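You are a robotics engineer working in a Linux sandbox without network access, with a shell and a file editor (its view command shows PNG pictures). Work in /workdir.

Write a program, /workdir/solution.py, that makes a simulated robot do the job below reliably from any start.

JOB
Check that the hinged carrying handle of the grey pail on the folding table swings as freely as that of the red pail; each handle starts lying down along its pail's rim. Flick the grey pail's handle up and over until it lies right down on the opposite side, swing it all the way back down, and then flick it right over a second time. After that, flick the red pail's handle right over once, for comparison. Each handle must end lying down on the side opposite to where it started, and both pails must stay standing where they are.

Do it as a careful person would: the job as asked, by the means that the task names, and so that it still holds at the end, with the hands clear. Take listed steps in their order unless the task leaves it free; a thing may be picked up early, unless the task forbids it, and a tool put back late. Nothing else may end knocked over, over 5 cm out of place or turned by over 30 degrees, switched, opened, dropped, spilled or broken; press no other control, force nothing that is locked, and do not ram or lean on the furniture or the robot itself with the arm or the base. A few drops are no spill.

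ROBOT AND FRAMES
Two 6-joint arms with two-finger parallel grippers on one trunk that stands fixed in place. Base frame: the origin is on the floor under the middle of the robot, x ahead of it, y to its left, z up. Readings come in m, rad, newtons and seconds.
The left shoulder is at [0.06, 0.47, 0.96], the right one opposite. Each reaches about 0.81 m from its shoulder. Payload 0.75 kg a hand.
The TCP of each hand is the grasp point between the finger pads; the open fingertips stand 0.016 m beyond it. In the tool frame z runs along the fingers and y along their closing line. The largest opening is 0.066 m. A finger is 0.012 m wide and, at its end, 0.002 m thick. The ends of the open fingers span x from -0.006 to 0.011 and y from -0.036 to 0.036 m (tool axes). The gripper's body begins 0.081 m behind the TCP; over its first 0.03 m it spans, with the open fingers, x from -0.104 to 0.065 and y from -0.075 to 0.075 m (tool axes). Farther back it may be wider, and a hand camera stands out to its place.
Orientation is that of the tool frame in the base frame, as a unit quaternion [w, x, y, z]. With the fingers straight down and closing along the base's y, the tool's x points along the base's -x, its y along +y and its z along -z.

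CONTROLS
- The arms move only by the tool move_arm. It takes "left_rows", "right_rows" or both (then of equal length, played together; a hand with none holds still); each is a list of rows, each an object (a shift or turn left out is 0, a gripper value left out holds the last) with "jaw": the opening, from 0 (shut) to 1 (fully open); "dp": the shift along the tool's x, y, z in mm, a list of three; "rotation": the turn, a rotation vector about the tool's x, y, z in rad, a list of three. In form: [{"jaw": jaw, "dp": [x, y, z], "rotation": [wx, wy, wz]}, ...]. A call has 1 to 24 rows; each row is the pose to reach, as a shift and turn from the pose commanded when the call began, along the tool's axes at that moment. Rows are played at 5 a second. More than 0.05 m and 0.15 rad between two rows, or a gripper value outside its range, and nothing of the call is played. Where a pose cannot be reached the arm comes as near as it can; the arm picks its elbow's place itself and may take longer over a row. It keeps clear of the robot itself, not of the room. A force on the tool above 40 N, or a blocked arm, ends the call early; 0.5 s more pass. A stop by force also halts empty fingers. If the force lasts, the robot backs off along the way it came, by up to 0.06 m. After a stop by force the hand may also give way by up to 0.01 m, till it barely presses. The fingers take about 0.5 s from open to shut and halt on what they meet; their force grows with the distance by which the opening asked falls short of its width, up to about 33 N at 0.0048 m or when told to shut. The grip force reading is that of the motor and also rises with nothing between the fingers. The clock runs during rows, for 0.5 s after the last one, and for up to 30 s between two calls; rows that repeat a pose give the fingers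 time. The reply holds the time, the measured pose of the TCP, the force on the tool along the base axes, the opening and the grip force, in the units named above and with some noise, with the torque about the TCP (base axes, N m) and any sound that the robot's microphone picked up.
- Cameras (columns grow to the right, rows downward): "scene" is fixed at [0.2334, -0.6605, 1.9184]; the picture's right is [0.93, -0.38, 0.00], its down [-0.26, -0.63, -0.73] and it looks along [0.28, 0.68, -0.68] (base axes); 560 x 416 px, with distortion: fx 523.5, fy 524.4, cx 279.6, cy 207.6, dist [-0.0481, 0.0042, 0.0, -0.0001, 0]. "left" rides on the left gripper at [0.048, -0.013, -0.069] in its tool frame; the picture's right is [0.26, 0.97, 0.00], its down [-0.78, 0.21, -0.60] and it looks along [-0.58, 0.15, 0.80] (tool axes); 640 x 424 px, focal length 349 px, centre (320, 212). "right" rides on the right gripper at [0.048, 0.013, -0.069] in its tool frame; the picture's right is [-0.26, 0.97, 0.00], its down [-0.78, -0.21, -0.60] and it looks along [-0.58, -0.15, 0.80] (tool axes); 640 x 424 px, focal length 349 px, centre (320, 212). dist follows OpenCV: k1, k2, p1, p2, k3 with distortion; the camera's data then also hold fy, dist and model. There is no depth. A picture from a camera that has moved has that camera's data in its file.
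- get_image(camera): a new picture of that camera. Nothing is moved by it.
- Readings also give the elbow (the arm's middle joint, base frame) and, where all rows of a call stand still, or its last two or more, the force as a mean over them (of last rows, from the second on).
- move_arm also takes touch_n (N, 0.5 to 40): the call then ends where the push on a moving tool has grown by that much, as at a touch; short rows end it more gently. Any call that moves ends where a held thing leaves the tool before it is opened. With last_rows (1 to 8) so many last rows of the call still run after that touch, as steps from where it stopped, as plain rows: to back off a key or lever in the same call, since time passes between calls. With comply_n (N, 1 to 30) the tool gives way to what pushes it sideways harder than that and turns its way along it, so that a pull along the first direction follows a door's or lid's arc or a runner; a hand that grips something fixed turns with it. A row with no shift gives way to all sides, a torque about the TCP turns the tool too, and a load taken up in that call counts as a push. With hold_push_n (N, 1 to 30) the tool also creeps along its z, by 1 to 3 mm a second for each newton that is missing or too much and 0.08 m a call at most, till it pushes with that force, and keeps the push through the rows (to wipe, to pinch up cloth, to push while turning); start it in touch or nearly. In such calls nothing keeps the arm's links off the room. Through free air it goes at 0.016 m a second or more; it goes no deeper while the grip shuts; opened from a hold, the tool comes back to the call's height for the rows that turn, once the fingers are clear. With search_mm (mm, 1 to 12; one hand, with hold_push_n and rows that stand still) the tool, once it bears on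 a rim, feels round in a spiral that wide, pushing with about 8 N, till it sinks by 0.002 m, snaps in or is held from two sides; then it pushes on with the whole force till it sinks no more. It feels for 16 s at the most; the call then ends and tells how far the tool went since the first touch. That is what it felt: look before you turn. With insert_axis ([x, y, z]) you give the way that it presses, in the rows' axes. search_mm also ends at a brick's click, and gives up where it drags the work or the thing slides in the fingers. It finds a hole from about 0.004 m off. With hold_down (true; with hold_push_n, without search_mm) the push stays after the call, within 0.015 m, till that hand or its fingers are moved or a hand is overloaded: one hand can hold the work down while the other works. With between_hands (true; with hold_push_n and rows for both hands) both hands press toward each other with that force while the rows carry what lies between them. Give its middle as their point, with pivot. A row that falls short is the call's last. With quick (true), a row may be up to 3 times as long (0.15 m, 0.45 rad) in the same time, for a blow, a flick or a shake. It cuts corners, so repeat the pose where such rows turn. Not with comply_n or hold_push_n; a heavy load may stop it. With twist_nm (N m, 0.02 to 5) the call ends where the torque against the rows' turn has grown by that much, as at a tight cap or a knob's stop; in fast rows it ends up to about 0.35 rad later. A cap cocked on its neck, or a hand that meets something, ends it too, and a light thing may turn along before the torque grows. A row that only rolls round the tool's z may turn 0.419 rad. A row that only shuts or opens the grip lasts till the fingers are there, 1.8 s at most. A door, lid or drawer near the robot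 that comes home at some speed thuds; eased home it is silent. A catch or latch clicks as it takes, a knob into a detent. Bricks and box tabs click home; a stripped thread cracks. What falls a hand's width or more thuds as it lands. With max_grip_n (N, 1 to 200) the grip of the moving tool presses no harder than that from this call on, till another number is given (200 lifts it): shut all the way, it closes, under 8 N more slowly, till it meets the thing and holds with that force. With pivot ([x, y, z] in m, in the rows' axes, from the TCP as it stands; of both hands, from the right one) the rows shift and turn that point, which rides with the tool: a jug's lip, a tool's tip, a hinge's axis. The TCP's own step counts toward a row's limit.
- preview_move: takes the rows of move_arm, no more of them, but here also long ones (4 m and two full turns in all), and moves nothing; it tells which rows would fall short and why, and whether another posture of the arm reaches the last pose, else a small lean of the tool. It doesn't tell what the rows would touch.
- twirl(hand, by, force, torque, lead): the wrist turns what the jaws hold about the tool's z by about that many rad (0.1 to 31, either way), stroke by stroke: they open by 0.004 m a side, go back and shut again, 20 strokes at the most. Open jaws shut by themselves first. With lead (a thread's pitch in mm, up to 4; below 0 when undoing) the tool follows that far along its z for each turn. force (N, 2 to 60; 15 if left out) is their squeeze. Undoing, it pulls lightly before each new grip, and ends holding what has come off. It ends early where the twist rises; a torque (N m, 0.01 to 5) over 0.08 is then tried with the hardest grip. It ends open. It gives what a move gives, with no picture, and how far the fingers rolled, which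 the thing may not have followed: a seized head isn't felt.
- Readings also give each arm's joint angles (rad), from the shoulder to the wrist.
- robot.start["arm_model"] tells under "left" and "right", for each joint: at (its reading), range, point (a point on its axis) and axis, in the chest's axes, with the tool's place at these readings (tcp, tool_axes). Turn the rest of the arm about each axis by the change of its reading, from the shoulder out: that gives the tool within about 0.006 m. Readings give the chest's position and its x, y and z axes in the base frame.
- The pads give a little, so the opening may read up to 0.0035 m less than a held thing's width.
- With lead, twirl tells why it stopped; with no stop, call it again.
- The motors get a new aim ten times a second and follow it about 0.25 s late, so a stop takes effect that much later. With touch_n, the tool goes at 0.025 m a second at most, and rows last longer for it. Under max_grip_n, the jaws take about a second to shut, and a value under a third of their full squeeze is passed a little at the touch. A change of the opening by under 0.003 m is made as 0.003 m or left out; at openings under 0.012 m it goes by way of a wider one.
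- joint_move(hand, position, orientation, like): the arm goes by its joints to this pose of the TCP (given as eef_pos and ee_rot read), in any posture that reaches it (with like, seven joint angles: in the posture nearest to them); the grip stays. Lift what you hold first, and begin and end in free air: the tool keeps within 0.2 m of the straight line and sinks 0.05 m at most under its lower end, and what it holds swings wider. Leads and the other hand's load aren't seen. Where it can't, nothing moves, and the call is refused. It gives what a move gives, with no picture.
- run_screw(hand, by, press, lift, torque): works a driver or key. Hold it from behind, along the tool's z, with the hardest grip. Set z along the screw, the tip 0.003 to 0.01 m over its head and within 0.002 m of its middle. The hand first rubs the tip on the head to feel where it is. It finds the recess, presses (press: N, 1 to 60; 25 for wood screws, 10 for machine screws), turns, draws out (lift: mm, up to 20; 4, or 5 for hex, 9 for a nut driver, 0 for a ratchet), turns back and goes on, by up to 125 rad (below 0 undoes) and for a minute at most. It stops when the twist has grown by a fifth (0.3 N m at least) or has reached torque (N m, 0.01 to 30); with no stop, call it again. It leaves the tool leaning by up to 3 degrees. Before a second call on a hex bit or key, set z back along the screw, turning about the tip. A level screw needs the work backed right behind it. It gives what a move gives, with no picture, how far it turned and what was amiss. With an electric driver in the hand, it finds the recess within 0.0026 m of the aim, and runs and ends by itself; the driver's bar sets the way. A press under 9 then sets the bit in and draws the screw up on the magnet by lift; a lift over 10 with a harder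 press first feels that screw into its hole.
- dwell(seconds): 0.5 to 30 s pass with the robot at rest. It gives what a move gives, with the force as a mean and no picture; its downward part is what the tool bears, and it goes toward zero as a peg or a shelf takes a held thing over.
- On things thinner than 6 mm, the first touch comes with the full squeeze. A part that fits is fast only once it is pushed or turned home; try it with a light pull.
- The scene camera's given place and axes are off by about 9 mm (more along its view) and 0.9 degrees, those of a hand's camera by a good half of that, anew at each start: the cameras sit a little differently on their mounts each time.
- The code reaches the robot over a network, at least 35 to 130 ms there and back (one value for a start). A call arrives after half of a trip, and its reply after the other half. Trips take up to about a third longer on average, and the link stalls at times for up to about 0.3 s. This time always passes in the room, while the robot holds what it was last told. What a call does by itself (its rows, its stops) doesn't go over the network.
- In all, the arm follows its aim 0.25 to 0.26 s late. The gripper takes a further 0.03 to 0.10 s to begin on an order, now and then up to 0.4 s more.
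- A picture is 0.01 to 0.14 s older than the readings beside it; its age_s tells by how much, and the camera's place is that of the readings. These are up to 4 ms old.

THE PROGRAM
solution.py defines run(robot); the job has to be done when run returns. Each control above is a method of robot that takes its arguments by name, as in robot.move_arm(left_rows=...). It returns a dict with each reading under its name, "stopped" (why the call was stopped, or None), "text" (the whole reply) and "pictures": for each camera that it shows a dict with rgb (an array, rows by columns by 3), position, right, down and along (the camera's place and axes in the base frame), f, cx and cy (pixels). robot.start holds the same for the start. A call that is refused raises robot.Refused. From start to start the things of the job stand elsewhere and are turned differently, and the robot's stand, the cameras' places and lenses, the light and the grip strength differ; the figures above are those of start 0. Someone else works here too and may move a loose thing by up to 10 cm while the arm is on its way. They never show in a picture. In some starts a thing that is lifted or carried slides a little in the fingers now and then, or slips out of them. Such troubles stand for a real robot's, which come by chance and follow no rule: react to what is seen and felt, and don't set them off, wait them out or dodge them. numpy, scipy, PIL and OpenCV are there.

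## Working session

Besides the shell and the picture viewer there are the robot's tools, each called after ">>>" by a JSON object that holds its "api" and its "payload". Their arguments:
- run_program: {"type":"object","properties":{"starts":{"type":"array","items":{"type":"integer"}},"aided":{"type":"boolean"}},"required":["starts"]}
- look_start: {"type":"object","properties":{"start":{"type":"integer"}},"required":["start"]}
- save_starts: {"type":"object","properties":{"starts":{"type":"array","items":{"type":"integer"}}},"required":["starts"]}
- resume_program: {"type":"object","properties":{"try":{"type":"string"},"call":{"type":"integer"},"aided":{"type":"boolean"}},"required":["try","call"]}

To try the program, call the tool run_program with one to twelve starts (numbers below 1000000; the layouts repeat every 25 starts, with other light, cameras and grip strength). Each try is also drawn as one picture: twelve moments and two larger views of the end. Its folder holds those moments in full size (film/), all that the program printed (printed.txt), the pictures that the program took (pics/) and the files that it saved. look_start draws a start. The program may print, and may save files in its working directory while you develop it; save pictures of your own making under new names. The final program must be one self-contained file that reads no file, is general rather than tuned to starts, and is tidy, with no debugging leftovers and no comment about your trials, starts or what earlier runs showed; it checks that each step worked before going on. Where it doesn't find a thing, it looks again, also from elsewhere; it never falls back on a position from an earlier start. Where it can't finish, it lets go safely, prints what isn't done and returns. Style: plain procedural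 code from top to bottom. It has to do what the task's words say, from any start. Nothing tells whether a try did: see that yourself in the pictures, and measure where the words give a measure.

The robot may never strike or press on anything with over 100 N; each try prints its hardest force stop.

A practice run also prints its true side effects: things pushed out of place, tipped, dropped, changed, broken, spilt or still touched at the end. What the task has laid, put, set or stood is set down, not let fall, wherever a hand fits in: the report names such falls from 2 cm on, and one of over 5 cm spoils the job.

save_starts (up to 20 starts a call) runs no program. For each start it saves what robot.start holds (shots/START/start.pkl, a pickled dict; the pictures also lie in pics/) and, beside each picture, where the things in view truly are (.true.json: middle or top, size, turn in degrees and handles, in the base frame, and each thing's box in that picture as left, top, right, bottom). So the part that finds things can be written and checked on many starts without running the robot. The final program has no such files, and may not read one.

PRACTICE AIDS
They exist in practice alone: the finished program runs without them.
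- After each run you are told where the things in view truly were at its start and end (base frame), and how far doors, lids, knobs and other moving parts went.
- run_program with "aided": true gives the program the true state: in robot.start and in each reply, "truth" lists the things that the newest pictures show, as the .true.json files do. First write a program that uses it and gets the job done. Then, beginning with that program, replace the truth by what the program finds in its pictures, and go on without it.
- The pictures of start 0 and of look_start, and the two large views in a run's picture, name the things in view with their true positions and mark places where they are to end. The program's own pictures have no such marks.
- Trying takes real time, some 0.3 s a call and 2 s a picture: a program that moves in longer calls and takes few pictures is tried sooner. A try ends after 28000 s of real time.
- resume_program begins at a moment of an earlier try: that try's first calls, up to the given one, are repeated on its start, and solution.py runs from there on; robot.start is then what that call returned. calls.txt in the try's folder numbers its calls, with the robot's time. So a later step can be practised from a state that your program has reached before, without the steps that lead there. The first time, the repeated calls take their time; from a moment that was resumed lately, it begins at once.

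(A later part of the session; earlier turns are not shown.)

```bash
cd /workdir/dev/src; cat a_head* b_arm* d_plan*
```

```text
"""Swing the carrying handles of the grey and the red pail over with one fingertip.

A hand camera finds a pail by fitting a model of its edges. One finger of the open hand slips
under the wire of the handle, lifts it past the lip and leads it over the top, from where the
handle falls onto the other side. Every swing is checked in a new picture.
"""
import itertools

import cv2
import numpy as np
from scipy.ndimage import gaussian_filter1d, maximum_filter1d
from scipy.spatial.transform import Rotation

X, Y, Z = np.eye(3)


def turn(vector):
    vector = np.asarray(vector, float)
    return Rotation.from_rotvec(vector.reshape(-1, 3)).as_matrix().reshape(vector.shape[:-1] + (3, 3))


def about(axis, angle):
    return turn(np.multiply.outer(angle, axis))


def rotvec(matrix):
    return Rotation.from_matrix(matrix).as_rotvec()


def unit(vector):
    return vector / np.linalg.norm(vector, axis=-1, keepdims=True)


# ---------------------------------------------------------------- the arms
# Joints: base turn, upper arm from the vertical, elbow bend, forearm roll, wrist bend, hand roll.

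UPPER_ARM, FOREARM, HAND = 0.3059, 0.3, 0.2
JOINT_LOW = np.array([-2.2, -1.5, 0.25, -2.95, 0.3, -2.95])
JOINT_HIGH = np.array([2.2, 1.38, 2.75, 2.95, 2.12, 2.95])


def arm_pose(arm, q):
    """Place and axes of the TCP, and the places of the elbow and the wrist."""
    upper = about(Z, q[..., 0]) @ about(Y, q[..., 1])
    fore = upper @ about(Y, q[..., 2])
    axes = fore @ about(Z, q[..., 3]) @ about(Y, q[..., 4]) @ about(Z, q[..., 5])
    elbow = arm['shoulder'] + UPPER_ARM * upper[..., 2]
    wrist = elbow + FOREARM * fore[..., 2]
    return wrist + HAND * axes[..., 2], axes, elbow, wrist


def arm_joints(arm, place, axes):
    """Joint angles for a pose of the TCP; the elbow is straight where it is out of reach."""
    w = place - HAND * axes[..., 2] - arm['shoulder']
    bend = np.arccos(np.clip(((w ** 2).sum(-1) - UPPER_ARM ** 2 - FOREARM ** 2) / (2 * UPPER_ARM * FOREARM), -1, 1))
    base = np.arctan2(w[..., 1], w[..., 0])
    upper = (np.arctan2(np.hypot(w[..., 0], w[..., 1]), w[..., 2])
             - np.arctan2(FOREARM * np.sin(bend), UPPER_ARM + FOREARM * np.cos(bend)))
    m = np.swapaxes(about(Z, base) @ about(Y, upper + bend), -1, -2) @ axes
    return np.stack([base, upper, bend, np.arctan2(m[..., 1, 2], m[..., 0, 2]),
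                     np.arccos(np.clip(m[..., 2, 2], -1, 1)), np.arctan2(m[..., 2, 1], -m[..., 2, 0])], -1)


def joint_room(arm, q):
    return np.minimum(q - arm['error'] - JOINT_LOW, JOINT_HIGH + arm['error'] - q).min(-1)


def read_pose(reply, hand):
    w, x, y, z = reply[hand + '_ee_rot']
    return np.array(reply[hand + '_eef_pos'], float), Rotation.from_quat([x, y, z, w]).as_matrix()


def new_arm(robot, hand):
    side = 1 if hand == 'left' else -1
    arm = {'hand': hand, 'side': side,
           'shoulder': np.array(robot.start['chest position']) + [0.06, 0.47 * side, 0]}
    arm['q'] = arm['home'] = arm['aim'] = arm_joints(arm, *read_pose(robot.start, hand))
    arm['way'] = np.zeros(6)
    arm['offset'] = np.zeros(6)
    return arm


def gravity_load(arm, q):
    """Lever of the arm's weight about each joint."""
    place, _, elbow, wrist = arm_pose(arm, q + 1e-4 * np.r_[np.zeros((1, 6)), np.eye(6)])
    height = (1.57 * elbow + wrist + 1.35 * (place - wrist))[:, 2]
    return (height[0] - height[1:]) / 1e-4


def hold_back(arm, q):
    """How far each joint sags off its aim, and how far friction makes it trail."""
    load = gravity_load(arm, q)
    return (load * [0, 0.023, 0, 0.025, 0.01, 0],
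            np.abs(load) * [0, 0.012, 0, 0, 0, 0] + [0.0027, 0.01, 0.0065, 0.0025, 0.0036, 0.0025])


def play(robot, arm, aims):
    """Send joint aims as rows of tool poses. Returns False if the arm was stopped."""
    rows, last = [], arm['aim']
    for aim in aims:
        change = np.abs(aim - last)
        count = max(1, int(np.ceil(max(change.sum() / 0.14, change @ [0.8, 0.8, 0.5, 0.2, 0.2, 0] / 0.048))))
        rows += list(np.linspace(last, aim, count + 1)[1:])
        last = aim
    for first in range(0, len(rows), 24):
        part = np.array(rows[first:first + 24])
        place0, axes0 = arm_pose(arm, arm['aim'])[:2]
        places, axes = arm_pose(arm, part)[:2]
        reply = robot.move_arm(**{arm['hand'] + '_rows': [
            {'jaw': 1.0, 'dp': (1000 * (p - place0) @ axes0).tolist(), 'rotation': rotvec(axes0.T @ a).tolist()}
            for p, a in zip(places, axes)]})
        arm['aim'] = part[-1]
        arm['q'] = arm_joints(arm, *read_pose(reply, arm['hand']))
        LOG.append(dict(kind='move', hand=arm['hand'], aim=arm['aim'], q=arm['q'], way=arm['way'], rows=part, reply={k: v for k, v in reply.items() if k != 'pictures'}))  #DEV
        if reply['stopped'] or np.abs(arm['q'] - arm['aim']).max() > 0.12:
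            note('STOP', reply['stopped'], (arm['q'] - arm['aim']).round(3), reply['text'][-500:])  #DEV
            arm['aim'], arm['way'] = arm['q'] - arm['offset'] - hold_back(arm, arm['q'])[0], np.zeros(6)
            return False
    return True


def follow(robot, arm, path):
    """Lead the joints along a path, with each aim set ahead by what friction and sag hold back."""
    aims, last, path = [], arm['q'], np.asarray(path) - arm['error']
    for q in path:
        sag, friction = hold_back(arm, q)
        moves = np.abs(q - last) > 0.002
        way = np.where(moves, np.sign(q - last), arm['way'])
        if not aims and (way != arm['way']).any():
            aims.append(arm['aim'] + (way - arm['way']) * friction)
        aims.append(q - arm['offset'] - sag + way * friction)
        last, arm['way'] = np.where(moves, q, last), way
    if not play(robot, arm, aims + aims[-1:]):
        return False
    arm['offset'] += 0.7 * np.clip(arm['q'] - path[-1], -0.04, 0.04)
    LOG[-1].update(want=path[-1], offset=arm['offset'].copy(), err=arm_pose(arm, arm['q'])[0] - arm_pose(arm, path[-1])[0])  #DEV
    return True


# ---------------------------------------------------------------- planning
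# A way to swing a handle holds the end of the hinge, the finger, and a table. For four angles of the handle,
# the table tells how far round from the hinge the finger touches the wire, at what angle it crosses the wire,
# and how far it is tilted like a hook. The farther from the hinge it pushes, the less it drags the light pail.

WORK_MIDDLE = np.array([0.55, 0.0, 1.1])
WIRE_TOUCH, CORNER_RADIUS, DEEPENING, STAND_OFF = 0.003, 0.1228, 0.018, 0.09
HINGE_FRICTION, FINGER_FRICTION = 0.19, 0.6
WAY_ANGLES = np.radians([24, 55, 88, 114])
WAY_LOW = np.radians([[20, 24, -4], [25, 15, -6], [25, 15, -20], [20, 15, -5]])
WAY_HIGH = np.radians([[58, 85, 25], [58, 90, 30], [58, 90, 35], [58, 95, 40]])
HAND_POINTS = np.array([(x, side * y, z) for x, y, z in (
    (0.003, 0.035, FINGER_END), (-0.022, 0.04, -0.04), (0.02, 0.04, -0.04), (-0.022, 0.058, -0.04), (0.02, 0.058, -0.04),
    (-0.04, 0.075, -0.081), (0.03, 0.075, -0.081), (0.065, 0.045, -0.075), (0.065, 0.0, -0.075), (-0.104, 0.03, -0.081),
    (-0.104, 0.03, -0.13), (-0.07, 0.03, -0.081), (0.04, 0.075, -0.13), (-0.04, 0.075, -0.13), (0.03, 0.03, -0.2),
    (-0.03, 0.03, -0.2)) for side in (1, -1)])


def clearance(world, arm, q, active=None, tips=True):
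    """Least distance of the hand and forearm from the table, the robot, the pails and the active handle's arc."""
    place, axes, elbow, wrist = arm_pose(arm, q)
    hand = HAND_POINTS if tips else HAND_POINTS[2:]
    points = np.concatenate([place[..., None, :] + hand @ np.swapaxes(axes, -1, -2),
                             np.stack([elbow, (elbow + wrist) / 2, wrist], -2)], -2)
    other = next(one for one in world['arms'] if one is not arm)
    gap = np.minimum(np.hypot(np.maximum(points[..., 0], 0), points[..., 1]) - 0.14,
                     np.linalg.norm(points - arm_pose(other, other['home'])[0] - 0.1 * Z, axis=-1) - 0.14)
    for pail in world['pails']:
        offset = points - (pail['pose'][:3] if pail['found'] else WORK_MIDDLE)
        out, up = np.hypot(offset[..., 0], offset[..., 1]), offset[..., 2]
        if pail is active:
            gap = np.minimum(gap, np.hypot(out, np.maximum(up, 0)) - 0.135)
        else:
            gap = np.minimum(gap, np.maximum(out - (0.135 if pail['found'] else 0.38), up - 0.025))
        gap = np.minimum(gap, up - FOOT_HEIGHT - 0.05)
    return (gap - np.r_[np.zeros(len(hand)), 0.04, 0.04, 0.04]).min(-1)


def read_table(table, angles):
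    """The place on the wire, the crossing and the hook at these angles of the handle."""
    rows = np.interp(angles, WAY_ANGLES, np.arange(4))
    return np.moveaxis(np.maximum(1 - np.abs(rows[..., None] - np.arange(4)), 0) @ table, -1, 0)


def swing_pose(pail, side, way, angles, backs=0.0, reach_in=0.0):
    """Poses of the TCP with the handle raised from this side by angles, drawn back along the fingers by backs."""
    end, finger, table = way
    around, cross, hook = read_table(table, angles)[..., None]
    angles, frame = np.asarray(angles)[..., None], about(Z, pail['pose'][3])
    lying, hinge = side * frame[:, 0], end * frame[:, 1]
    bow, ahead = np.cos(angles) * lying + np.sin(angles) * Z, np.cos(angles) * Z - np.sin(angles) * lying
    outward, along = np.sin(around) * bow + np.cos(around) * hinge, np.cos(around) * bow - np.sin(around) * hinge
    face, inward = np.cos(hook) * ahead + np.sin(hook) * outward, np.sin(hook) * ahead - np.cos(hook) * outward
    z = np.cos(cross) * along + np.sin(cross) * inward
    x = np.cross(finger * face, z)
    first_around, first_hook = table[..., :1, :1], table[..., :1, 2:]
    depth = ((WIRE_RADIUS - WIRE_TOUCH * np.sin(first_hook) - CORNER_RADIUS + reach_in) / np.cos(first_hook)
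             + DEEPENING * np.maximum(around - first_around, 0))
    corner = pail['pose'][:3] + WIRE_RADIUS * outward - WIRE_TOUCH * face + depth * inward
    deepest = FINGER_CORNERS[int(side * end * finger < 0)]
    place = corner - deepest * x + FINGER_FACE * face - (FINGER_END + np.asarray(backs)[..., None]) * z
    return place, np.stack([x, finger * face, z], -1)


def wire_angle(way, height):
    """The handle's angle at which the wire is at this height where the finger takes it."""
    return np.arcsin(height / (WIRE_RADIUS * np.sin(way[2][..., 0, 0])))


def swing_range(way, raised):
    """The angles between which the finger goes: from safely behind the wire till well past the top."""
    first = raised - wire_angle(way, 0.009)
    return first, np.maximum(WAY_ANGLES[-1], first + 0.7)


def drag_on_pail(table, angles):
    """The moment that would spin the pail about the far side of its foot, in units of the handle's weight moment."""
    around, _, hook = read_table(table, angles)
    push, foot = (np.cos(angles) + HINGE_FRICTION) / (WIRE_RADIUS * np.sin(around)), wall_radius(FOOT_HEIGHT)
    relief = FINGER_FRICTION * (WIRE_RADIUS + foot * np.cos(around)) + np.tan(hook) * foot * np.sin(around)
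    return push * (np.sin(angles) * (WIRE_RADIUS * np.cos(around) + foot) - np.cos(angles) * relief)


def way_costs(world, arm, pail, side, raised, way):
    """The cost of each of the way's tables; from 100 on it is not feasible."""
    end, finger, tables = way
    first, last = swing_range(way, raised)
    angles = first[:, None] + (last - first)[:, None] * np.r_[0, 0, np.linspace(0, 1, 12), 1]
    place, axes = swing_pose(pail, side, way, angles, np.r_[STAND_OFF, 0.04, np.zeros(12), 0.05])
    q = arm_joints(arm, place, axes)
    short = np.linalg.norm(arm_pose(arm, q)[0] - place, axis=-1).max(1)
    room, gap = joint_room(arm, q).min(1), clearance(world, arm, q, pail, tips=False).min(1)
    leading = place + axes @ [FINGER_CORNERS[int(side * end * finger < 0)], FINGER_FACE * finger, FINGER_END] - pail['pose'][:3]
    lip_gap = np.hypot(np.hypot(leading[..., 0], leading[..., 1]) - 0.12, np.maximum(leading[..., 2] - 0.015, 0)).min(1)
    fall_gap = np.linalg.norm(leading[:, -3:], axis=-1).min(1) - WIRE_RADIUS
    travel = np.abs(np.diff(q, axis=1))
    head_on = (unit(axes[:, 2] @ (arm['mount'][0] - FINGER_END * Z)) * unit(place[:, 2] - pail['pose'][:3])).sum(1)
    around, cross, hook = np.degrees(tables).T
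    slide = np.diff(around, axis=0)
    wishes = [(54 - around[0]) / 14, *slide / 25, *np.minimum(slide[:2], 0), *np.diff(cross, axis=0) / 50,
              np.maximum(50 - cross[0], 0) / 17, *(50 - cross[1:]) / 60,
              *(18 - hook) / np.c_[[15, 13, 30, 60]], *np.minimum(hook[:2], 0) / 3,
              np.maximum(drag_on_pail(tables, angles).max(1) - 0.5, 0) / 0.08, np.maximum(head_on - 0.6, 0) / 0.3,
              np.maximum(0.2 - room, 0) / 0.12, np.maximum(0.025 - gap, 0) / 0.015]
    faults = [short * 20, -room * 2, (0.005 - gap) * 20, (0.012 - lip_gap) * 20, (0.005 - fall_gap) * 20,
              travel.max((1, 2)) - 0.7]
    fault = np.maximum(faults, 0).sum(0)
    return np.square(wishes).sum(0) + 0.3 * travel.sum((1, 2)) + np.where(fault > 1e-6, 100 + 300 * fault, 0)


def minimise(costs_of, values, low, high, rounds):
    """The least cost and its values, by the cross-entropy method from these first guesses."""
    random, best = np.random.default_rng(0), (np.inf, None)
    for left in range(rounds, 0, -1):
        costs = costs_of(values)
        if costs.min() < best[0]:
            best = costs.min(), values[costs.argmin()]
        if best[0] > 100 + 30 * left:
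            break
        top = values[np.argsort(costs)[:20]]
        scatter = random.normal(size=(200,) + top.shape[1:]) * (0.7 * top.std(0) + 0.01)
        values = np.clip(top[random.integers(20, size=200)] + scatter, low, high)
    return best


def plan_swing(world, arm, pail, side, raised):
    """The cost and the best way for this arm."""
    parts = np.random.default_rng(0).uniform(size=(600, 2, 3))
    guesses, plans = WAY_LOW + (WAY_HIGH - WAY_LOW) * np.linspace(parts[:, 0], parts[:, 1], 4, axis=1), []
    for end, finger in itertools.product((1, -1), (1, -1)):
        cost, table = minimise(lambda tables: way_costs(world, arm, pail, side, raised, (end, finger, tables)),
                               guesses, WAY_LOW, WAY_HIGH, 22)
        plans.append((cost, (end, finger, table)))
    return min(plans, key=lambda plan: plan[0])


def look_joints(world, arm, target, wishes, active=None):
    """Joints that show a pail at target past the fingers, from near one of the wished places; None if there are none."""
    random = np.random.default_rng(0)
    offsets = random.normal(size=(8000, 3)) * 0.08
    eyes = np.asarray(wishes)[random.integers(len(wishes), size=8000)] + offsets
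    along = unit(target - eyes)
    right = unit(np.cross(along, Z))
    cameras = (np.stack([right, np.cross(along, right), along], -1) @ about(Z, random.uniform(-np.pi, np.pi, 8000))
               @ about(X, random.uniform(-0.3, 0, 8000)))
    axes = cameras @ arm['mount'][1].T
    q = arm_joints(arm, eyes - axes @ arm['mount'][0], axes)
    good = (joint_room(arm, q) > 0.1) & (clearance(world, arm, q, active) > 0.06) & (np.linalg.norm(target - eyes, axis=1) > 0.29)
    if not good.any():
        return None
    ring = about(Z, np.arange(16) * np.pi / 8) @ X
    points = target + np.r_[0.13 * ring, 0.09 * ring[::4] + FOOT_HEIGHT * Z]
    image = prepare(arm['pictures'][0], arm['free'])
    shown = pick(image['free'], project(image, (eyes[good, None], cameras[good]), points)).mean(1)
    costs = (offsets[good] ** 2).sum(1) / 0.08 ** 2 + 0.6 * np.abs(q[good] - arm['q']).sum(1) - 10 * shown
    return q[good][costs.argmin()]


def transit(robot, world, arm, goal, active=None):
    """Go to these joints through free air, by way of two other postures. Returns whether the arm got there."""
    ends, random = np.array([arm['q'] + arm['error'], goal]), np.random.default_rng(0)
    end_gaps, end_places = clearance(world, arm, ends, active), arm_pose(arm, ends)[0]

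    def paths_via(vias):
        stops = [ends[0], vias[:, 0], vias[:, 1], ends[1]]
        return np.concatenate([np.linspace(first, last, 12, axis=1) for first, last in zip(stops, stops[1:])], 1)

    def costs_of(vias):
        paths = paths_via(vias)
        from_ends = np.linalg.norm(arm_pose(arm, paths)[0][:, :, None] - end_places, axis=-1)
        lack = np.minimum((end_gaps + 0.25 * from_ends).min(-1), 0.06) - clearance(world, arm, paths, active)
        return np.linalg.norm(np.diff(paths, axis=1), axis=-1).sum(1) + 150 * lack.max(1).clip(0)

    low, high = JOINT_LOW + arm['error'] + 0.03, JOINT_HIGH + arm['error'] - 0.03
    scatter = (random.normal(size=(500, 2, 6)) * 0.4 - [0, 0.3, 0, 0, 0, 0]) * np.linspace(0, 1, 500)[:, None, None]
    vias = minimise(costs_of, np.clip(np.linspace(*ends, 4)[1:3] + scatter, low, high), low, high, 8)[1]
    gap = clearance(world, arm, paths_via(vias[None]), active).min()
    note('transit', arm['hand'], 'gap', gap, 'ends', end_gaps)  #DEV
    return gap > min(*end_gaps, 0.015) - 0.005 and follow(robot, arm, [*vias, goal])
```

```bash
cd /workdir/dev/src; cat e_job* z_dev*
```

```text
# ---------------------------------------------------------------- the job


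def park_others(robot, world, arm):
    for other in world['arms']:
        if other is not arm and np.abs(other['q'] - other['home']).max() > 0.1:
            transit(robot, world, other, other['home'] + other['error'], other.get('pail'))


def look(robot, world, arm, target, wishes, pail=None):
    """A picture of target from near one of the wished places; None if the arm can't get there."""
    park_others(robot, world, arm)
    q = look_joints(world, arm, target, wishes, pail)
    if q is None or not transit(robot, world, arm, q, arm.get('pail')):
        return None
    arm['pail'] = pail
    return take_image(robot, arm)


def find_pails(robot, world):
    """Look over the table, from more and more places, till both pails are found."""
    for ahead, aside, height in ((0, 0.12, 0.38), (0, -0.12, 0.45), (0.1, 0.3, 0.45), (-0.1, 0, 0.3)):
        for arm in world['arms']:
            target = WORK_MIDDLE + [ahead, aside * arm['side'], -0.05]
            image = look(robot, world, arm, target, [target + [-0.32, 0.2 * arm['side'], height]])
            fits = find_places(arm, image, WORK_MIDDLE, (0.27, 0.5, 0.072)) if image else {}
            for pail in world['pails']:
                fit = fits.get(pail['colour'])
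                if fit and not pail['found']:
                    pail['pose'][:], pail['found'] = fit['pose'], True
                    add_doubt(world, pail, 0.5)
                    absorb(world, arm, pail, fit)
                    pail['pose'][3] = find_turn(image, fit, np.radians(np.arange(-180, 180, 2)), LYING)['pose'][3]
                    report(world, arm, pail, 'found', fit, LYING)  #DEV
            if all(pail['found'] for pail in world['pails']):
                return True
    return False


def inspect(robot, world, arm, pail):
    """Look at the whole pail from an end of its hinge, to learn its pose and its handle's angle."""
    pail['seen by'] = None
    for swerve, height in np.c_[np.radians([0, 30, -30, 55, -55, 0, 90]), [0.14, 0.2, 0.1, 0.16, 0.22, 0.3, 0.25]]:
        middle, hinge = pail['pose'][:3].copy(), about(Z, pail['pose'][3] + swerve) @ Y
        image = look(robot, world, arm, middle, [middle + end * 0.3 * hinge + height * Z for end in (1, -1)], pail)
        fit = find_places(arm, image, middle, (0.135, 0.135, 0.036)).get(pail['colour']) if image else None
        if not fit:
            continue
        if pail['turn known']:
            fit = find_turn(image, fit, pail['pose'][3] + np.radians(np.arange(-45, 45, 1.5)), None)
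        else:
            fit = find_turn(image, fit, pail['pose'][3] + np.radians(np.arange(-180, 180, 1.5)), LYING)
        angle = handle_angle(image, fit['view'])
        if angle is None or fit['score'] < GOOD_FIT:
            continue
        whole = fit_view(image, lambda eye: pail_edges(eye, angle), fit['view'], loose_spread(fit['view'], 0.002, 0.01, 0.02))
        if not pail['turn known']:
            pail['pose'][3] = fit['pose'][3]
            if fit['lead'] < 4:
                continue
        miss = step_between(camera_view(arm, pail['pose']), whole['view'])
        spread = expected_spread(world, arm, pail) + loose_spread(whole['view'], 0.002, 0.01, 0.02)
        note('inspect chi', miss @ np.linalg.solve(spread, miss))  #DEV
        if miss @ np.linalg.solve(spread, miss) > 30:
            add_doubt(world, pail, [0.1, 0.1, 0.005, 0.5])
        absorb(world, arm, pail, whole)
        pail['angle'], pail['turn known'], pail['seen by'] = angle, True, arm
        report(world, arm, pail, 'inspect', whole, angle)  #DEV
        if arm['looks'] > 1:
            return True
    return pail['seen by'] is arm


def track(robot, world, arm, pail):
    """Refine the pail's pose from close by. Returns False if it isn't where it should be."""
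    image, view, spread = take_image(robot, arm), camera_view(arm, pail['pose']), expected_spread(world, arm, pail)
    fit, elsewhere = (fit_view(image, lambda eye: pail_edges(eye, pail['angle']), view, spread + doubt)
                      for doubt in (0, loose_spread(view, 0.015, 0, 0.05)))
    there = fit['score'] > pail['least score'] and fit['surprise'] < 40 and elsewhere['total'] < fit['total'] + 8
    if there:
        absorb(world, arm, pail, fit)
    else:
        pail['least score'] = max(0.8 * pail['least score'], 0.07)
    report(world, arm, pail, 'track', fit, pail['angle'])  #DEV
    if not there: note('! track', fit['score'], fit['surprise'], elsewhere['total'] - fit['total'])  #DEV
    return there


def from_side(side, angle):
    """The handle's angle as counted from this side, and the other way round."""
    return angle if side > 0 else np.pi - angle


def wire_height(robot, world, arm, pail, side, way, planned):
    """How high the wire has come beside the lip, seen with the finger under it."""
    image, view = take_image(robot, arm), camera_view(arm, pail['pose'])
    spread = expected_spread(world, arm, pail) + loose_spread(view, 0.003, 0.02, 0.01)
    angles = np.linspace(LYING, planned + wire_angle(way, 0.004), 30)
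    fits = [fit_view(image, lambda eye: pail_edges(eye, from_side(side, angle)), view, spread) for angle in angles]
    best = np.argmax([fit['total'] for fit in fits])
    report(world, arm, pail, 'lift', fits[best], from_side(side, angles[best]))  #DEV
    note('heights', np.array([fit['total'] for fit in fits]).round().astype(int).tolist())  #DEV
    return WIRE_RADIUS * np.sin(way[2][0, 0]) * np.sin(angles[best])


def lead_handle(robot, world, arm, pail, side, way):
    """Slip a finger under the wire and lead it over the top. Returns whether the handle came up."""
    raised = from_side(side, pail['angle'])
    (first, last), beside_lip = swing_range(way, raised), wire_angle(way, 0.024)
    at = {'angle': first, 'back': STAND_OFF}
    world['way'] = way  #DEV

    def joints(angles, backs):
        return arm_joints(arm, *swing_pose(pail, side, way, angles, backs, pail['reach in']))

    def go(angle, back, rows):
        path = joints(np.linspace(at['angle'], angle, rows + 1)[1:], np.linspace(at['back'], back, rows + 1)[1:])
        at.update(angle=angle, back=back)
        return follow(robot, arm, path)

    if not transit(robot, world, arm, joints([first], [STAND_OFF])[0], pail):
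        return False
    if not (all(track(robot, world, arm, pail) and go(first, back, 4) for back in (0.04, 0.012, 0))
            and go(raised - wire_angle(way, 0.002), 0, 2) and track(robot, world, arm, pail)):
        go(first, STAND_OFF, 4)
        return False
    if raised < beside_lip:
        moved = go(beside_lip, 0, 6)
        height = wire_height(robot, world, arm, pail, side, way, beside_lip)
        note('height', height * 1000)  #DEV
        if height < 0.0145 or not moved:
            caught = height > 0.001
            pail['reach in'] += -0.0015 if caught else 0.0015
            if caught:
                go(first, 0, 5)
            go(at['angle'], 0.06, 4)
            return False
    for stop in np.radians(STOPS):  #DEV
        if at['angle'] < stop: go(stop, 0, 4); take_image(robot, arm); report(world, arm, pail, 'arc%.0f' % np.degrees(stop), None, None)  #DEV
    go(last, 0, int(np.ceil((last - at['angle']) / 0.1)))
    go(last, 0.06, 3)
    return True


def swing_over(robot, world, pail):
    """Bring the handle from the side where it lies right down onto the other. Returns whether it lies there."""
    side, pail['reach in'], pail['least score'] = None, 0.0, GOOD_FIT
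    for _ in range(8):
        towards = side or (1 if pail['angle'] < np.pi / 2 else -1)
        plans = [(*plan_swing(world, arm, pail, towards, from_side(towards, pail['angle'])), arm) for arm in world['arms']]
        cost, way, arm = min(plans, key=lambda plan: plan[0] - 1.5 * (plan[2] is pail['seen by']))
        note('PLAN', pail['colour'], towards, arm['hand'], [plan[0] for plan in plans], '[%d%d]' % way[:2], '[%s]' % ' '.join('/'.join('%.0f' % v for v in row) for row in np.degrees(way[2].T)))  #DEV
        if pail['seen by'] is arm:
            if cost >= 100:
                return False
            if lead_handle(robot, world, arm, pail, towards, way):
                side = towards
            add_doubt(world, pail, [0.008, 0.008, 0, 0.06])
        if not inspect(robot, world, arm, pail):
            return False
        if side and from_side(side, pail['angle']) > np.radians(176):
            return True
    return False


def run(robot):
    world = new_world(robot)
    grey, red = world['pails']
    steps = [(grey, "flick the grey pail's handle over"), (grey, "swing the grey pail's handle back"),
             (grey, "flick the grey pail's handle over a second time"), (red, "flick the red pail's handle over")]
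    try:
        if find_pails(robot, world):
            while steps and swing_over(robot, world, steps[0][0]):
                print('Done:', steps.pop(0)[1])
        else:
            print('The two pails were not found.')
        park_others(robot, world, None)
    except robot.Refused as refusal:
        print('The robot refused a call:', refusal)
    for _, text in steps:
        print('Not done:', text)


import pickle, traceback
NAMES = {'grey': 'well pail handle', 'red': 'flush pail handle'}
NOTES, TRUE = [], {}
def fmt(v):
    if isinstance(v, (float, np.floating)): return '%.3f' % v if abs(v) < 2 else '%.1f' % v
    if isinstance(v, np.ndarray): return np.array2string(v, precision=3, suppress_small=True, max_line_width=300)
    if isinstance(v, (tuple, list)): return '(' + ' '.join(map(fmt, v)) + ')'
    return str(v)
def note(*a): NOTES.append(' '.join(map(fmt, a)))
def report(world, arm, pail, tag, fit, angle):
    pic = [l for l in LOG if l['kind'] == 'pic']; l = pic[-1]
    tr = l['truth'] or []; tr = tr['things'] if isinstance(tr, dict) else tr
    t = next((t for t in tr if t['name'] == NAMES[pail['colour']]), None)
    view = camera_view(arm, pail['pose'])
    l.setdefault('fits', []).append(dict(tag=tag, name=pail['colour'], view=fit and fit['view'], angle=angle, ekf=view, true=t, way=world.get('way')))
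    l['mount'] = arm['mount']
    txt = '#%d %s %s %s' % (len(pic) - 1, pail['colour'], arm['hand'][0], tag)
    if fit: txt += ' s%.2f T%.0f u%.0f a%.1f' % (fit['score'], fit['total'], fit['surprise'], np.degrees(angle))
    if tag[:3] in ('tra', 'lif', 'arc'):
        for nm, v in (('ekf', view), ('fit', fit and fit['view'])):
            if v is None: continue
            R = v[1] @ arm['mount'][1].T; p = v[0] - R @ arm['mount'][0]
            c = min((p + R @ [x, -world['way'][1] * FINGER_FACE, FINGER_END] for x in FINGER_CORNERS), key=np.linalg.norm)
            txt += ' %s r%.1f z%.1f' % (nm, 1e3 * (np.linalg.norm(c) if tag[:3] == 'arc' else np.hypot(*c[:2])), 1e3 * c[2])
        txt += ' drv' + fmt((1e3 * [m for m in LOG if 'err' in m][-1]['err']).round(1))
    else: txt += ' pose %s %.1f err %s' % (fmt(pail['pose'][:3]), np.degrees(pail['pose'][3]), fmt((arm['error'] * 1e3).round()))
    if t: txt += ' | true %.1f %s %.0f' % (90 - t['now'], t['pivot'], (np.degrees(np.arctan2(t['axis'][1], t['axis'][0])) + 90) % 360 - 180)
    NOTES.append(txt)
run0 = run
def run(robot):
    LOG.append(dict(kind='start', start=dict(robot.start)))
    try: run0(robot)
    except Exception: NOTES.append(traceback.format_exc()); print('CRASH')
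    pickle.dump(LOG, open('log.pkl', 'wb')); open('notes.txt', 'w').write('\n'.join(NOTES) + '\n')
```

```bash
cd /workdir/dev/src; cat c_see.py c_shape.py c_cam.py
```

```text
# ---------------------------------------------------------------- fitting edges to a picture
# Edges are points with their tangents and lengths. A view is the camera's place and axes in their frame.


def prepare(picture, mask=None):
    rgb = np.asarray(picture['rgb'])
    return {'rgb': rgb, 'log': cv2.GaussianBlur(np.log(rgb.astype(np.float32) + 20), (0, 0), 0.7),
            'f': picture['f'], 'centre': np.array([picture['cx'], picture['cy']]) - 0.5,
            'free': np.ones(rgb.shape[:2], np.float32) if mask is None else mask}


def project(image, view, points):
    seen = (points - view[0]) @ view[1]
    return image['f'] * seen[..., :2] / np.maximum(seen[..., 2:], 0.005) + image['centre']


def pick(plane, pixels):
    flat = pixels.reshape(len(pixels), -1, 2).astype(np.float32)
    return cv2.remap(plane, flat, None, cv2.INTER_LINEAR).reshape(pixels.shape[:-1] + plane.shape[2:])


def shifted(view, step):
    return view[0] + step[:3], turn(step[3:]) @ view[1]


def step_between(view, other):
    return np.r_[other[0] - view[0], rotvec(other[1] @ view[1].T)]


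def spaced_samples(image, view, edges):
    """Visible edge points about 7 px apart: pixels, normals, and how a step of the view shifts them."""
    points, tangents, lengths = edges
    rays = points - view[0]
    planes = np.cross(tangents, rays)
    depth, pixels = np.maximum(rays @ view[1][:, 2], 0.005), project(image, view, points)
    normals = planes @ view[1][:, :2]
    size = np.linalg.norm(normals, axis=1) + 1e-9
    run = lengths * image['f'] * size / depth ** 2 * (depth > 0.03) * (pick(image['free'], pixels) > 0.9)
    keep = np.diff(np.floor(np.cumsum(run) / 7), prepend=0) > 0
    rates = -(image['f'] / depth / size)[:, None] * np.c_[planes, np.cross(rays, planes)]
    return pixels[keep], (normals / size[:, None])[keep], rates[keep]


def colour_slope(change):
    grey = change.mean(-1)
    return np.sqrt(grey ** 2 + 4 * ((change - grey[..., None]) ** 2).sum(-1))


def edge_profiles(image, pixels, normals, reach):
    """How much the picture looks like a sharp edge at each offset along the normals, from 0 to 1."""
    line = pixels[:, None] + np.arange(-reach - 1, reach + 2)[:, None] * normals[:, None]
    along = normals[:, None, ::-1] * [1, -1]
    colours = np.mean([pick(image['log'], line + k * along) for k in (-2.3, 0, 2.3)], 0)
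    free = pick(image['free'], line) > 0.9
    change = (colours[:, 2:] - colours[:, :-2]) / 2 * (free[:, 2:] & free[:, :-2])[..., None]
    linked = (np.linalg.norm(np.diff(pixels, axis=0), axis=1) < 14) & ((normals[1:] * normals[:-1]).sum(1) > 0.9)
    for _ in range(3):
        flow = np.diff(change, axis=0) * linked[:, None, None] / 3
        change[:-1] += flow
        change[1:] -= flow
    slope = np.maximum(change[..., 0], 0) / 3 if image.get('dark') else colour_slope(change)
    return slope / (slope + 0.008 + gaussian_filter1d(slope, 4, axis=1, mode='nearest'))


def search_view(image, edges_from, view, root, start):
    """Random search, coarse to fine, over steps root @ u of the view, where u is a standard normal."""
    here = shifted(view, root @ start)
    pixels, normals, rates = spaced_samples(image, here, edges_from(here[0]))
    if len(pixels) < 20:
        return start
    rates = rates @ root
    reach = int(min(3 * np.linalg.norm(rates, axis=1).max() + 8, 70))
    profiles = edge_profiles(image, pixels, normals, reach)
    profiles -= gaussian_filter1d(profiles, 4, axis=1, mode='nearest')
    rows, random = np.arange(len(pixels)) * (2 * reach + 1), np.random.default_rng(0)
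    tries = np.r_[[start], random.normal(size=(3000, 6))]
    for blur, keep in ((5, 150), (3.5, 100), (2.5, 60), (1.5, 40), (1, 20), (0.7, 1)):
        soft = gaussian_filter1d(maximum_filter1d(profiles, max(2 * int(blur) - 1, 1), axis=1), 0.6 * blur, axis=1)
        soft[:, [0, -1]] = soft.mean()
        offsets = np.clip(np.rint((tries - start) @ rates.T).astype(int) + reach, 0, 2 * reach)
        best = tries[np.argsort(0.3 * (tries ** 2).sum(1) - soft.ravel()[offsets + rows].sum(1))[:keep]]
        scatter = np.linalg.cholesky(np.linalg.inv(4 * rates.T @ rates / len(rates) / blur ** 2 + 2 * np.eye(6)))
        tries = np.r_[best, best[random.integers(keep, size=2500)] + random.normal(size=(2500, 6)) @ scatter.T]
    return best[0]


def nearest_edges(image, view, edges, reach):
    """For each sample the offset and the weight of the best edge within reach, and its rates."""
    pixels, normals, rates = spaced_samples(image, view, edges)
    if not len(pixels):
        return np.zeros(1), np.zeros(1), np.zeros((1, 6))
    profiles = edge_profiles(image, pixels, normals, reach + 6)[:, 5:-5]
    before, middle, after = profiles[:, :-2], profiles[:, 1:-1], profiles[:, 2:]
    offsets, peak = np.arange(-reach, reach + 1), (middle >= before) & (middle > after)
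    best = np.arange(len(pixels)), (peak * middle * np.exp(-(offsets / reach) ** 2)).argmax(1)
    part = (before - after) / 2 / np.minimum(before - 2 * middle + after, -1e-6)
    return (offsets + part.clip(-0.5, 0.5))[best], (peak * np.clip(2.5 * middle - 0.5, 0, 1))[best], rates


def evidence(image, view, edges, slack=1):
    """How much better the edges match where they are than a little aside: a log odds, and the mean."""
    pixels, normals, _ = spaced_samples(image, view, edges)
    if not len(pixels):
        return 0.0, 0.0
    profiles = maximum_filter1d(edge_profiles(image, pixels, normals, 12), 2 * slack + 1, axis=1)
    total = (profiles[:, 12] - profiles[:, np.r_[2:9, 16:23]].mean(1)).sum()
    return total - 0.1 * len(pixels), total / max(len(pixels), 60)


def fit_view(image, edges_from, view, spread):
    """Refine an expected view with covariance spread; information and pull tell what the picture says of it."""
    root, u = np.linalg.cholesky(spread), np.zeros(6)
    for _ in range(2):
        u = search_view(image, edges_from, view, root, u)
    for reach in (4, 3, 3, 2, 2):
        here = shifted(view, root @ u)
        offsets, strength, rates = nearest_edges(image, here, edges_from(here[0]), reach)
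        for _ in range(3):
            weights = strength / (1 + (offsets / (0.4 * reach)) ** 2) / 5
            information = rates.T @ (rates * weights[:, None])
            change = np.linalg.solve(root.T @ information @ root + np.eye(6), root.T @ rates.T @ (weights * offsets) - u)
            u, offsets = u + change, offsets - rates @ root @ change
    here = shifted(view, root @ u)
    total, score = evidence(image, here, edges_from(here[0]))
    return {'view': here, 'information': information, 'pull': rates.T @ (weights * offsets),
            'total': total, 'score': score, 'surprise': u @ u}


def line_edge(start, end, count):
    start, end = np.asarray(start, float), np.asarray(end, float)
    return (start + np.outer((np.arange(count) + 0.5) / count, end - start), np.tile(unit(end - start), (count, 1)),
            np.full(count, np.linalg.norm(end - start) / count))


def joined(parts):
    return tuple(np.concatenate(column) for column in zip(*parts))


# ---------------------------------------------------------------- the shape of a pail
# A pail has its middle on the hinge axis; its axes are x away from the spout, y along the hinge, z up.
# The handle's angle counts from +x over the top.

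LIP_RADIUS, LIP_HEIGHT, LIP_HALF_WIDTH, LIP_HALF_HEIGHT, LIP_LEAN = 0.1156, 0.01255, 0.00385, 0.0076, 0.00085
WALL_RADIUS, WALL_SLOPE, FOOT_HEIGHT = 0.1123, 0.11, -0.2174
WIRE_RADIUS = 0.126
LYING = np.radians(-3)


def wall_radius(height):
    return WALL_RADIUS + WALL_SLOPE * height


def tube_edges(eye, centres, radius):
    tangents = np.gradient(centres, axis=0)
    across = unit(np.cross(tangents, centres - eye)) * radius
    return joined((centres + side * across, unit(tangents), np.linalg.norm(tangents, axis=1)) for side in (1, -1))


def box_edges(eye, low, high, rounding):
    """The edges of an upright box with rounded corners that border a face turned to the eye."""
    corners = np.array([low, high]) + [[rounding], [-rounding]]
    k, a, b = np.array(list(itertools.product(range(3), (1, -1), (1, -1)))).T
    along, first, second = np.eye(3)[k], a[:, None] * np.eye(3)[k - 1], b[:, None] * np.eye(3)[k - 2]
    half = (corners[1] - corners[0]) / 2
    middle = corners.mean(0) + (first + second) * half
    to_first, to_second = ((face * (eye - middle)).sum(1, keepdims=True) for face in (first, second))
    out = unit(np.where((to_first > 0) & (to_second > 0), first + second, abs(to_second) * first + abs(to_first) * second))
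    points = (middle + rounding * out)[:, None] + np.linspace(-0.93, 0.93, 14)[:, None] * (along * half)[:, None]
    lengths = half[k] / 7 * (np.maximum(to_first, to_second)[:, 0] > 0)
    return points.reshape(-1, 3), along.repeat(14, 0), lengths.repeat(14)


def in_sight(eye, edges, slack):
    """The edges, with no length where the wall or the lip is in the way by more than slack."""
    rays = edges[0] - eye
    hidden = np.zeros(len(rays), bool)
    for level, slope, low, high in ((wall_radius(eye[2]), WALL_SLOPE, FOOT_HEIGHT, 0.008), (0.1185, 0, 0.007, 0.019)):
        a = rays[:, 0] ** 2 + rays[:, 1] ** 2 - (slope * rays[:, 2]) ** 2
        b = rays[:, :2] @ eye[:2] - level * slope * rays[:, 2]
        square = b * b - a * (eye[:2] @ eye[:2] - level ** 2)
        for side in (1, -1):
            part = (side * np.sqrt(np.maximum(square, 0)) - b) / a
            height, behind = eye[2] + part * rays[:, 2], (1 - part) * np.linalg.norm(rays, axis=1)
            hidden |= (square > 0) & (part > 0) & (behind > slack) & (height > low) & (height < high)
    return edges[0], edges[1], edges[2] * ~hidden


def round_edges(eye, spout=0.0073):
    """Outlines of the lip, the wall and the foot."""
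    turns = np.linspace(0, 2 * np.pi, 360, endpoint=False)
    outward = np.c_[np.cos(turns), np.sin(turns), 0 * turns]
    ring = outward * (LIP_RADIUS + spout * np.exp(-((turns - np.pi) / 0.255) ** 2))[:, None] + LIP_HEIGHT * Z
    tangents = np.gradient(ring, axis=0)
    across = unit(np.cross(tangents, Z))
    up = (eye[2] - LIP_HEIGHT) / LIP_HALF_HEIGHT
    out = (((eye - ring) * across).sum(1) - LIP_LEAN * up) / LIP_HALF_WIDTH
    level, parts = wall_radius(eye[2]), []
    for side in (1, -1):
        touch = (np.arctan2(up, out) + side * np.arccos(1 / np.maximum(np.hypot(out, up), 1)))[:, None]
        points = ring + across * LIP_HALF_WIDTH * np.cos(touch) + (across * LIP_LEAN + Z * LIP_HALF_HEIGHT) * np.sin(touch)
        shown = (np.hypot(out, up) > 1) & ((np.cos(touch) > -0.3) | (np.sin(touch) > 0))[:, 0]
        parts.append(in_sight(eye, (points, unit(tangents), np.linalg.norm(tangents, axis=1) * shown), 0.04))
        if np.hypot(*eye[:2]) > level + 0.02:
            flank = about(Z, side * np.arccos(level / np.hypot(*eye[:2]))) @ unit(eye * [1, 1, 0])
            parts.append(line_edge(*(flank * wall_radius(z) + z * Z for z in (FOOT_HEIGHT + 0.01, -0.04)), 90))
    parts.append((outward * wall_radius(FOOT_HEIGHT) + FOOT_HEIGHT * Z, np.cross(Z, outward),
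                  0.0015 * (outward @ eye > level + 0.02)))
    return joined(parts)


def fitting_edges(eye):
    """Edges of the two lugs and of the six ribs under the lip."""
    lug = (0.108, -0.0133, -0.016), (0.1224, 0.0133, 0.0128), 0.0015
    rib = (0.107, -0.0012, -0.0404), (0.1187, 0.0012, 0.008), 0.0005
    parts = []
    for degrees, box in [(90, lug), (-90, lug)] + [(60 * k, rib) for k in range(6)]:
        axes = about(Z, np.radians(degrees))
        points, tangents, lengths = box_edges(eye @ axes, *box)
        points[:, 0] = np.maximum(points[:, 0], np.sqrt(wall_radius(points[:, 2]) ** 2 - points[:, 1] ** 2) + 0.0002)
        parts.append((points @ axes.T, tangents @ axes.T, lengths))
    return in_sight(eye, joined(parts), 0.0)


def handle_edges(eye, angle):
    """Outlines of the wire and of the roller on it."""
    bow = WIRE_RADIUS * np.array([np.cos(angle), 0, np.sin(angle)])
    around, along = np.radians(np.linspace(2, 68, 90))[:, None], np.linspace(-0.039, 0.039, 30)[:, None]
    parts = [tube_edges(eye, np.sin(around) * bow + side * WIRE_RADIUS * np.cos(around) * Y, 0.002) for side in (1, -1)]
    return in_sight(eye, joined(parts + [tube_edges(eye, bow + along * Y, 0.0104 - 0.87 * along ** 2)]), 0.002)


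def pail_edges(eye, angle):
    return joined([round_edges(eye), fitting_edges(eye)] + ([] if angle is None else [handle_edges(eye, angle)]))


# ---------------------------------------------------------------- the hand cameras
# The tips of the open fingers, in the tool frame.

FINGER_CORNERS, FINGER_FACE, FINGER_END = (-0.002, 0.0078), 0.033, 0.0163


def finger_outline(side):
    """Corners of one finger's outline as its camera sees it: back, tip, front."""
    far, near = (np.array([x, side * FINGER_FACE, FINGER_END]) for x in FINGER_CORNERS)
    back = near + [0, side * 0.002, 0]
    return np.array([back + 0.075 * np.array([0.211, side * 0.416, -1]), back, near, far,
                     far + 0.12 * np.array([-0.35, side * 0.095, -1])])


def finger_edges():
    parts = []
    for side in (1, -1):
        outline = finger_outline(side)
        for first, low, high in ((0, 0.6, 0.98), (2, 0.15, 0.85), (3, 0.02, 0.42)):
            span = outline[first + 1] - outline[first]
            points, tangents, lengths = line_edge(outline[first] + low * span, outline[first] + high * span, 50)
            parts.append((points, -side * tangents, lengths * (3 if first == 2 else 1)))
    return parts


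def calibrate_camera(arm, pictures):
    """Find how the camera really sits on the hand from the fingers in its pictures."""
    image = prepare(pictures[0])
    image.update(log=np.mean([prepare(picture)['log'] for picture in pictures], 0), dark=True)
    (place, axes), edges = arm['drawn mount'], finger_edges()
    spread = np.diag(np.repeat([0.0045, 0.006], 3) ** 2)
    mounts = [fit_view(image, lambda eye: joined(edges), (place + shift * axes[:, 2], axes), spread)['view']
              for shift in np.linspace(-0.024, 0.024, 7)]
    worst = [min(evidence(image, mount, edge)[0] for edge in edges) for mount in mounts]
    arm['mount'], arm['mount score'] = mounts[np.argmax(worst)], max(worst)
    arm['dbg'] = worst, mounts  #DEV
    covered = np.zeros(image['free'].shape, np.uint8)
    for side in (1, -1):
        cv2.fillPoly(covered, [project(image, arm['mount'], finger_outline(side)).astype(np.int32)], 1)
    arm['free'] = 1 - cv2.dilate(covered, np.ones((7, 7))).astype(np.float32)
```

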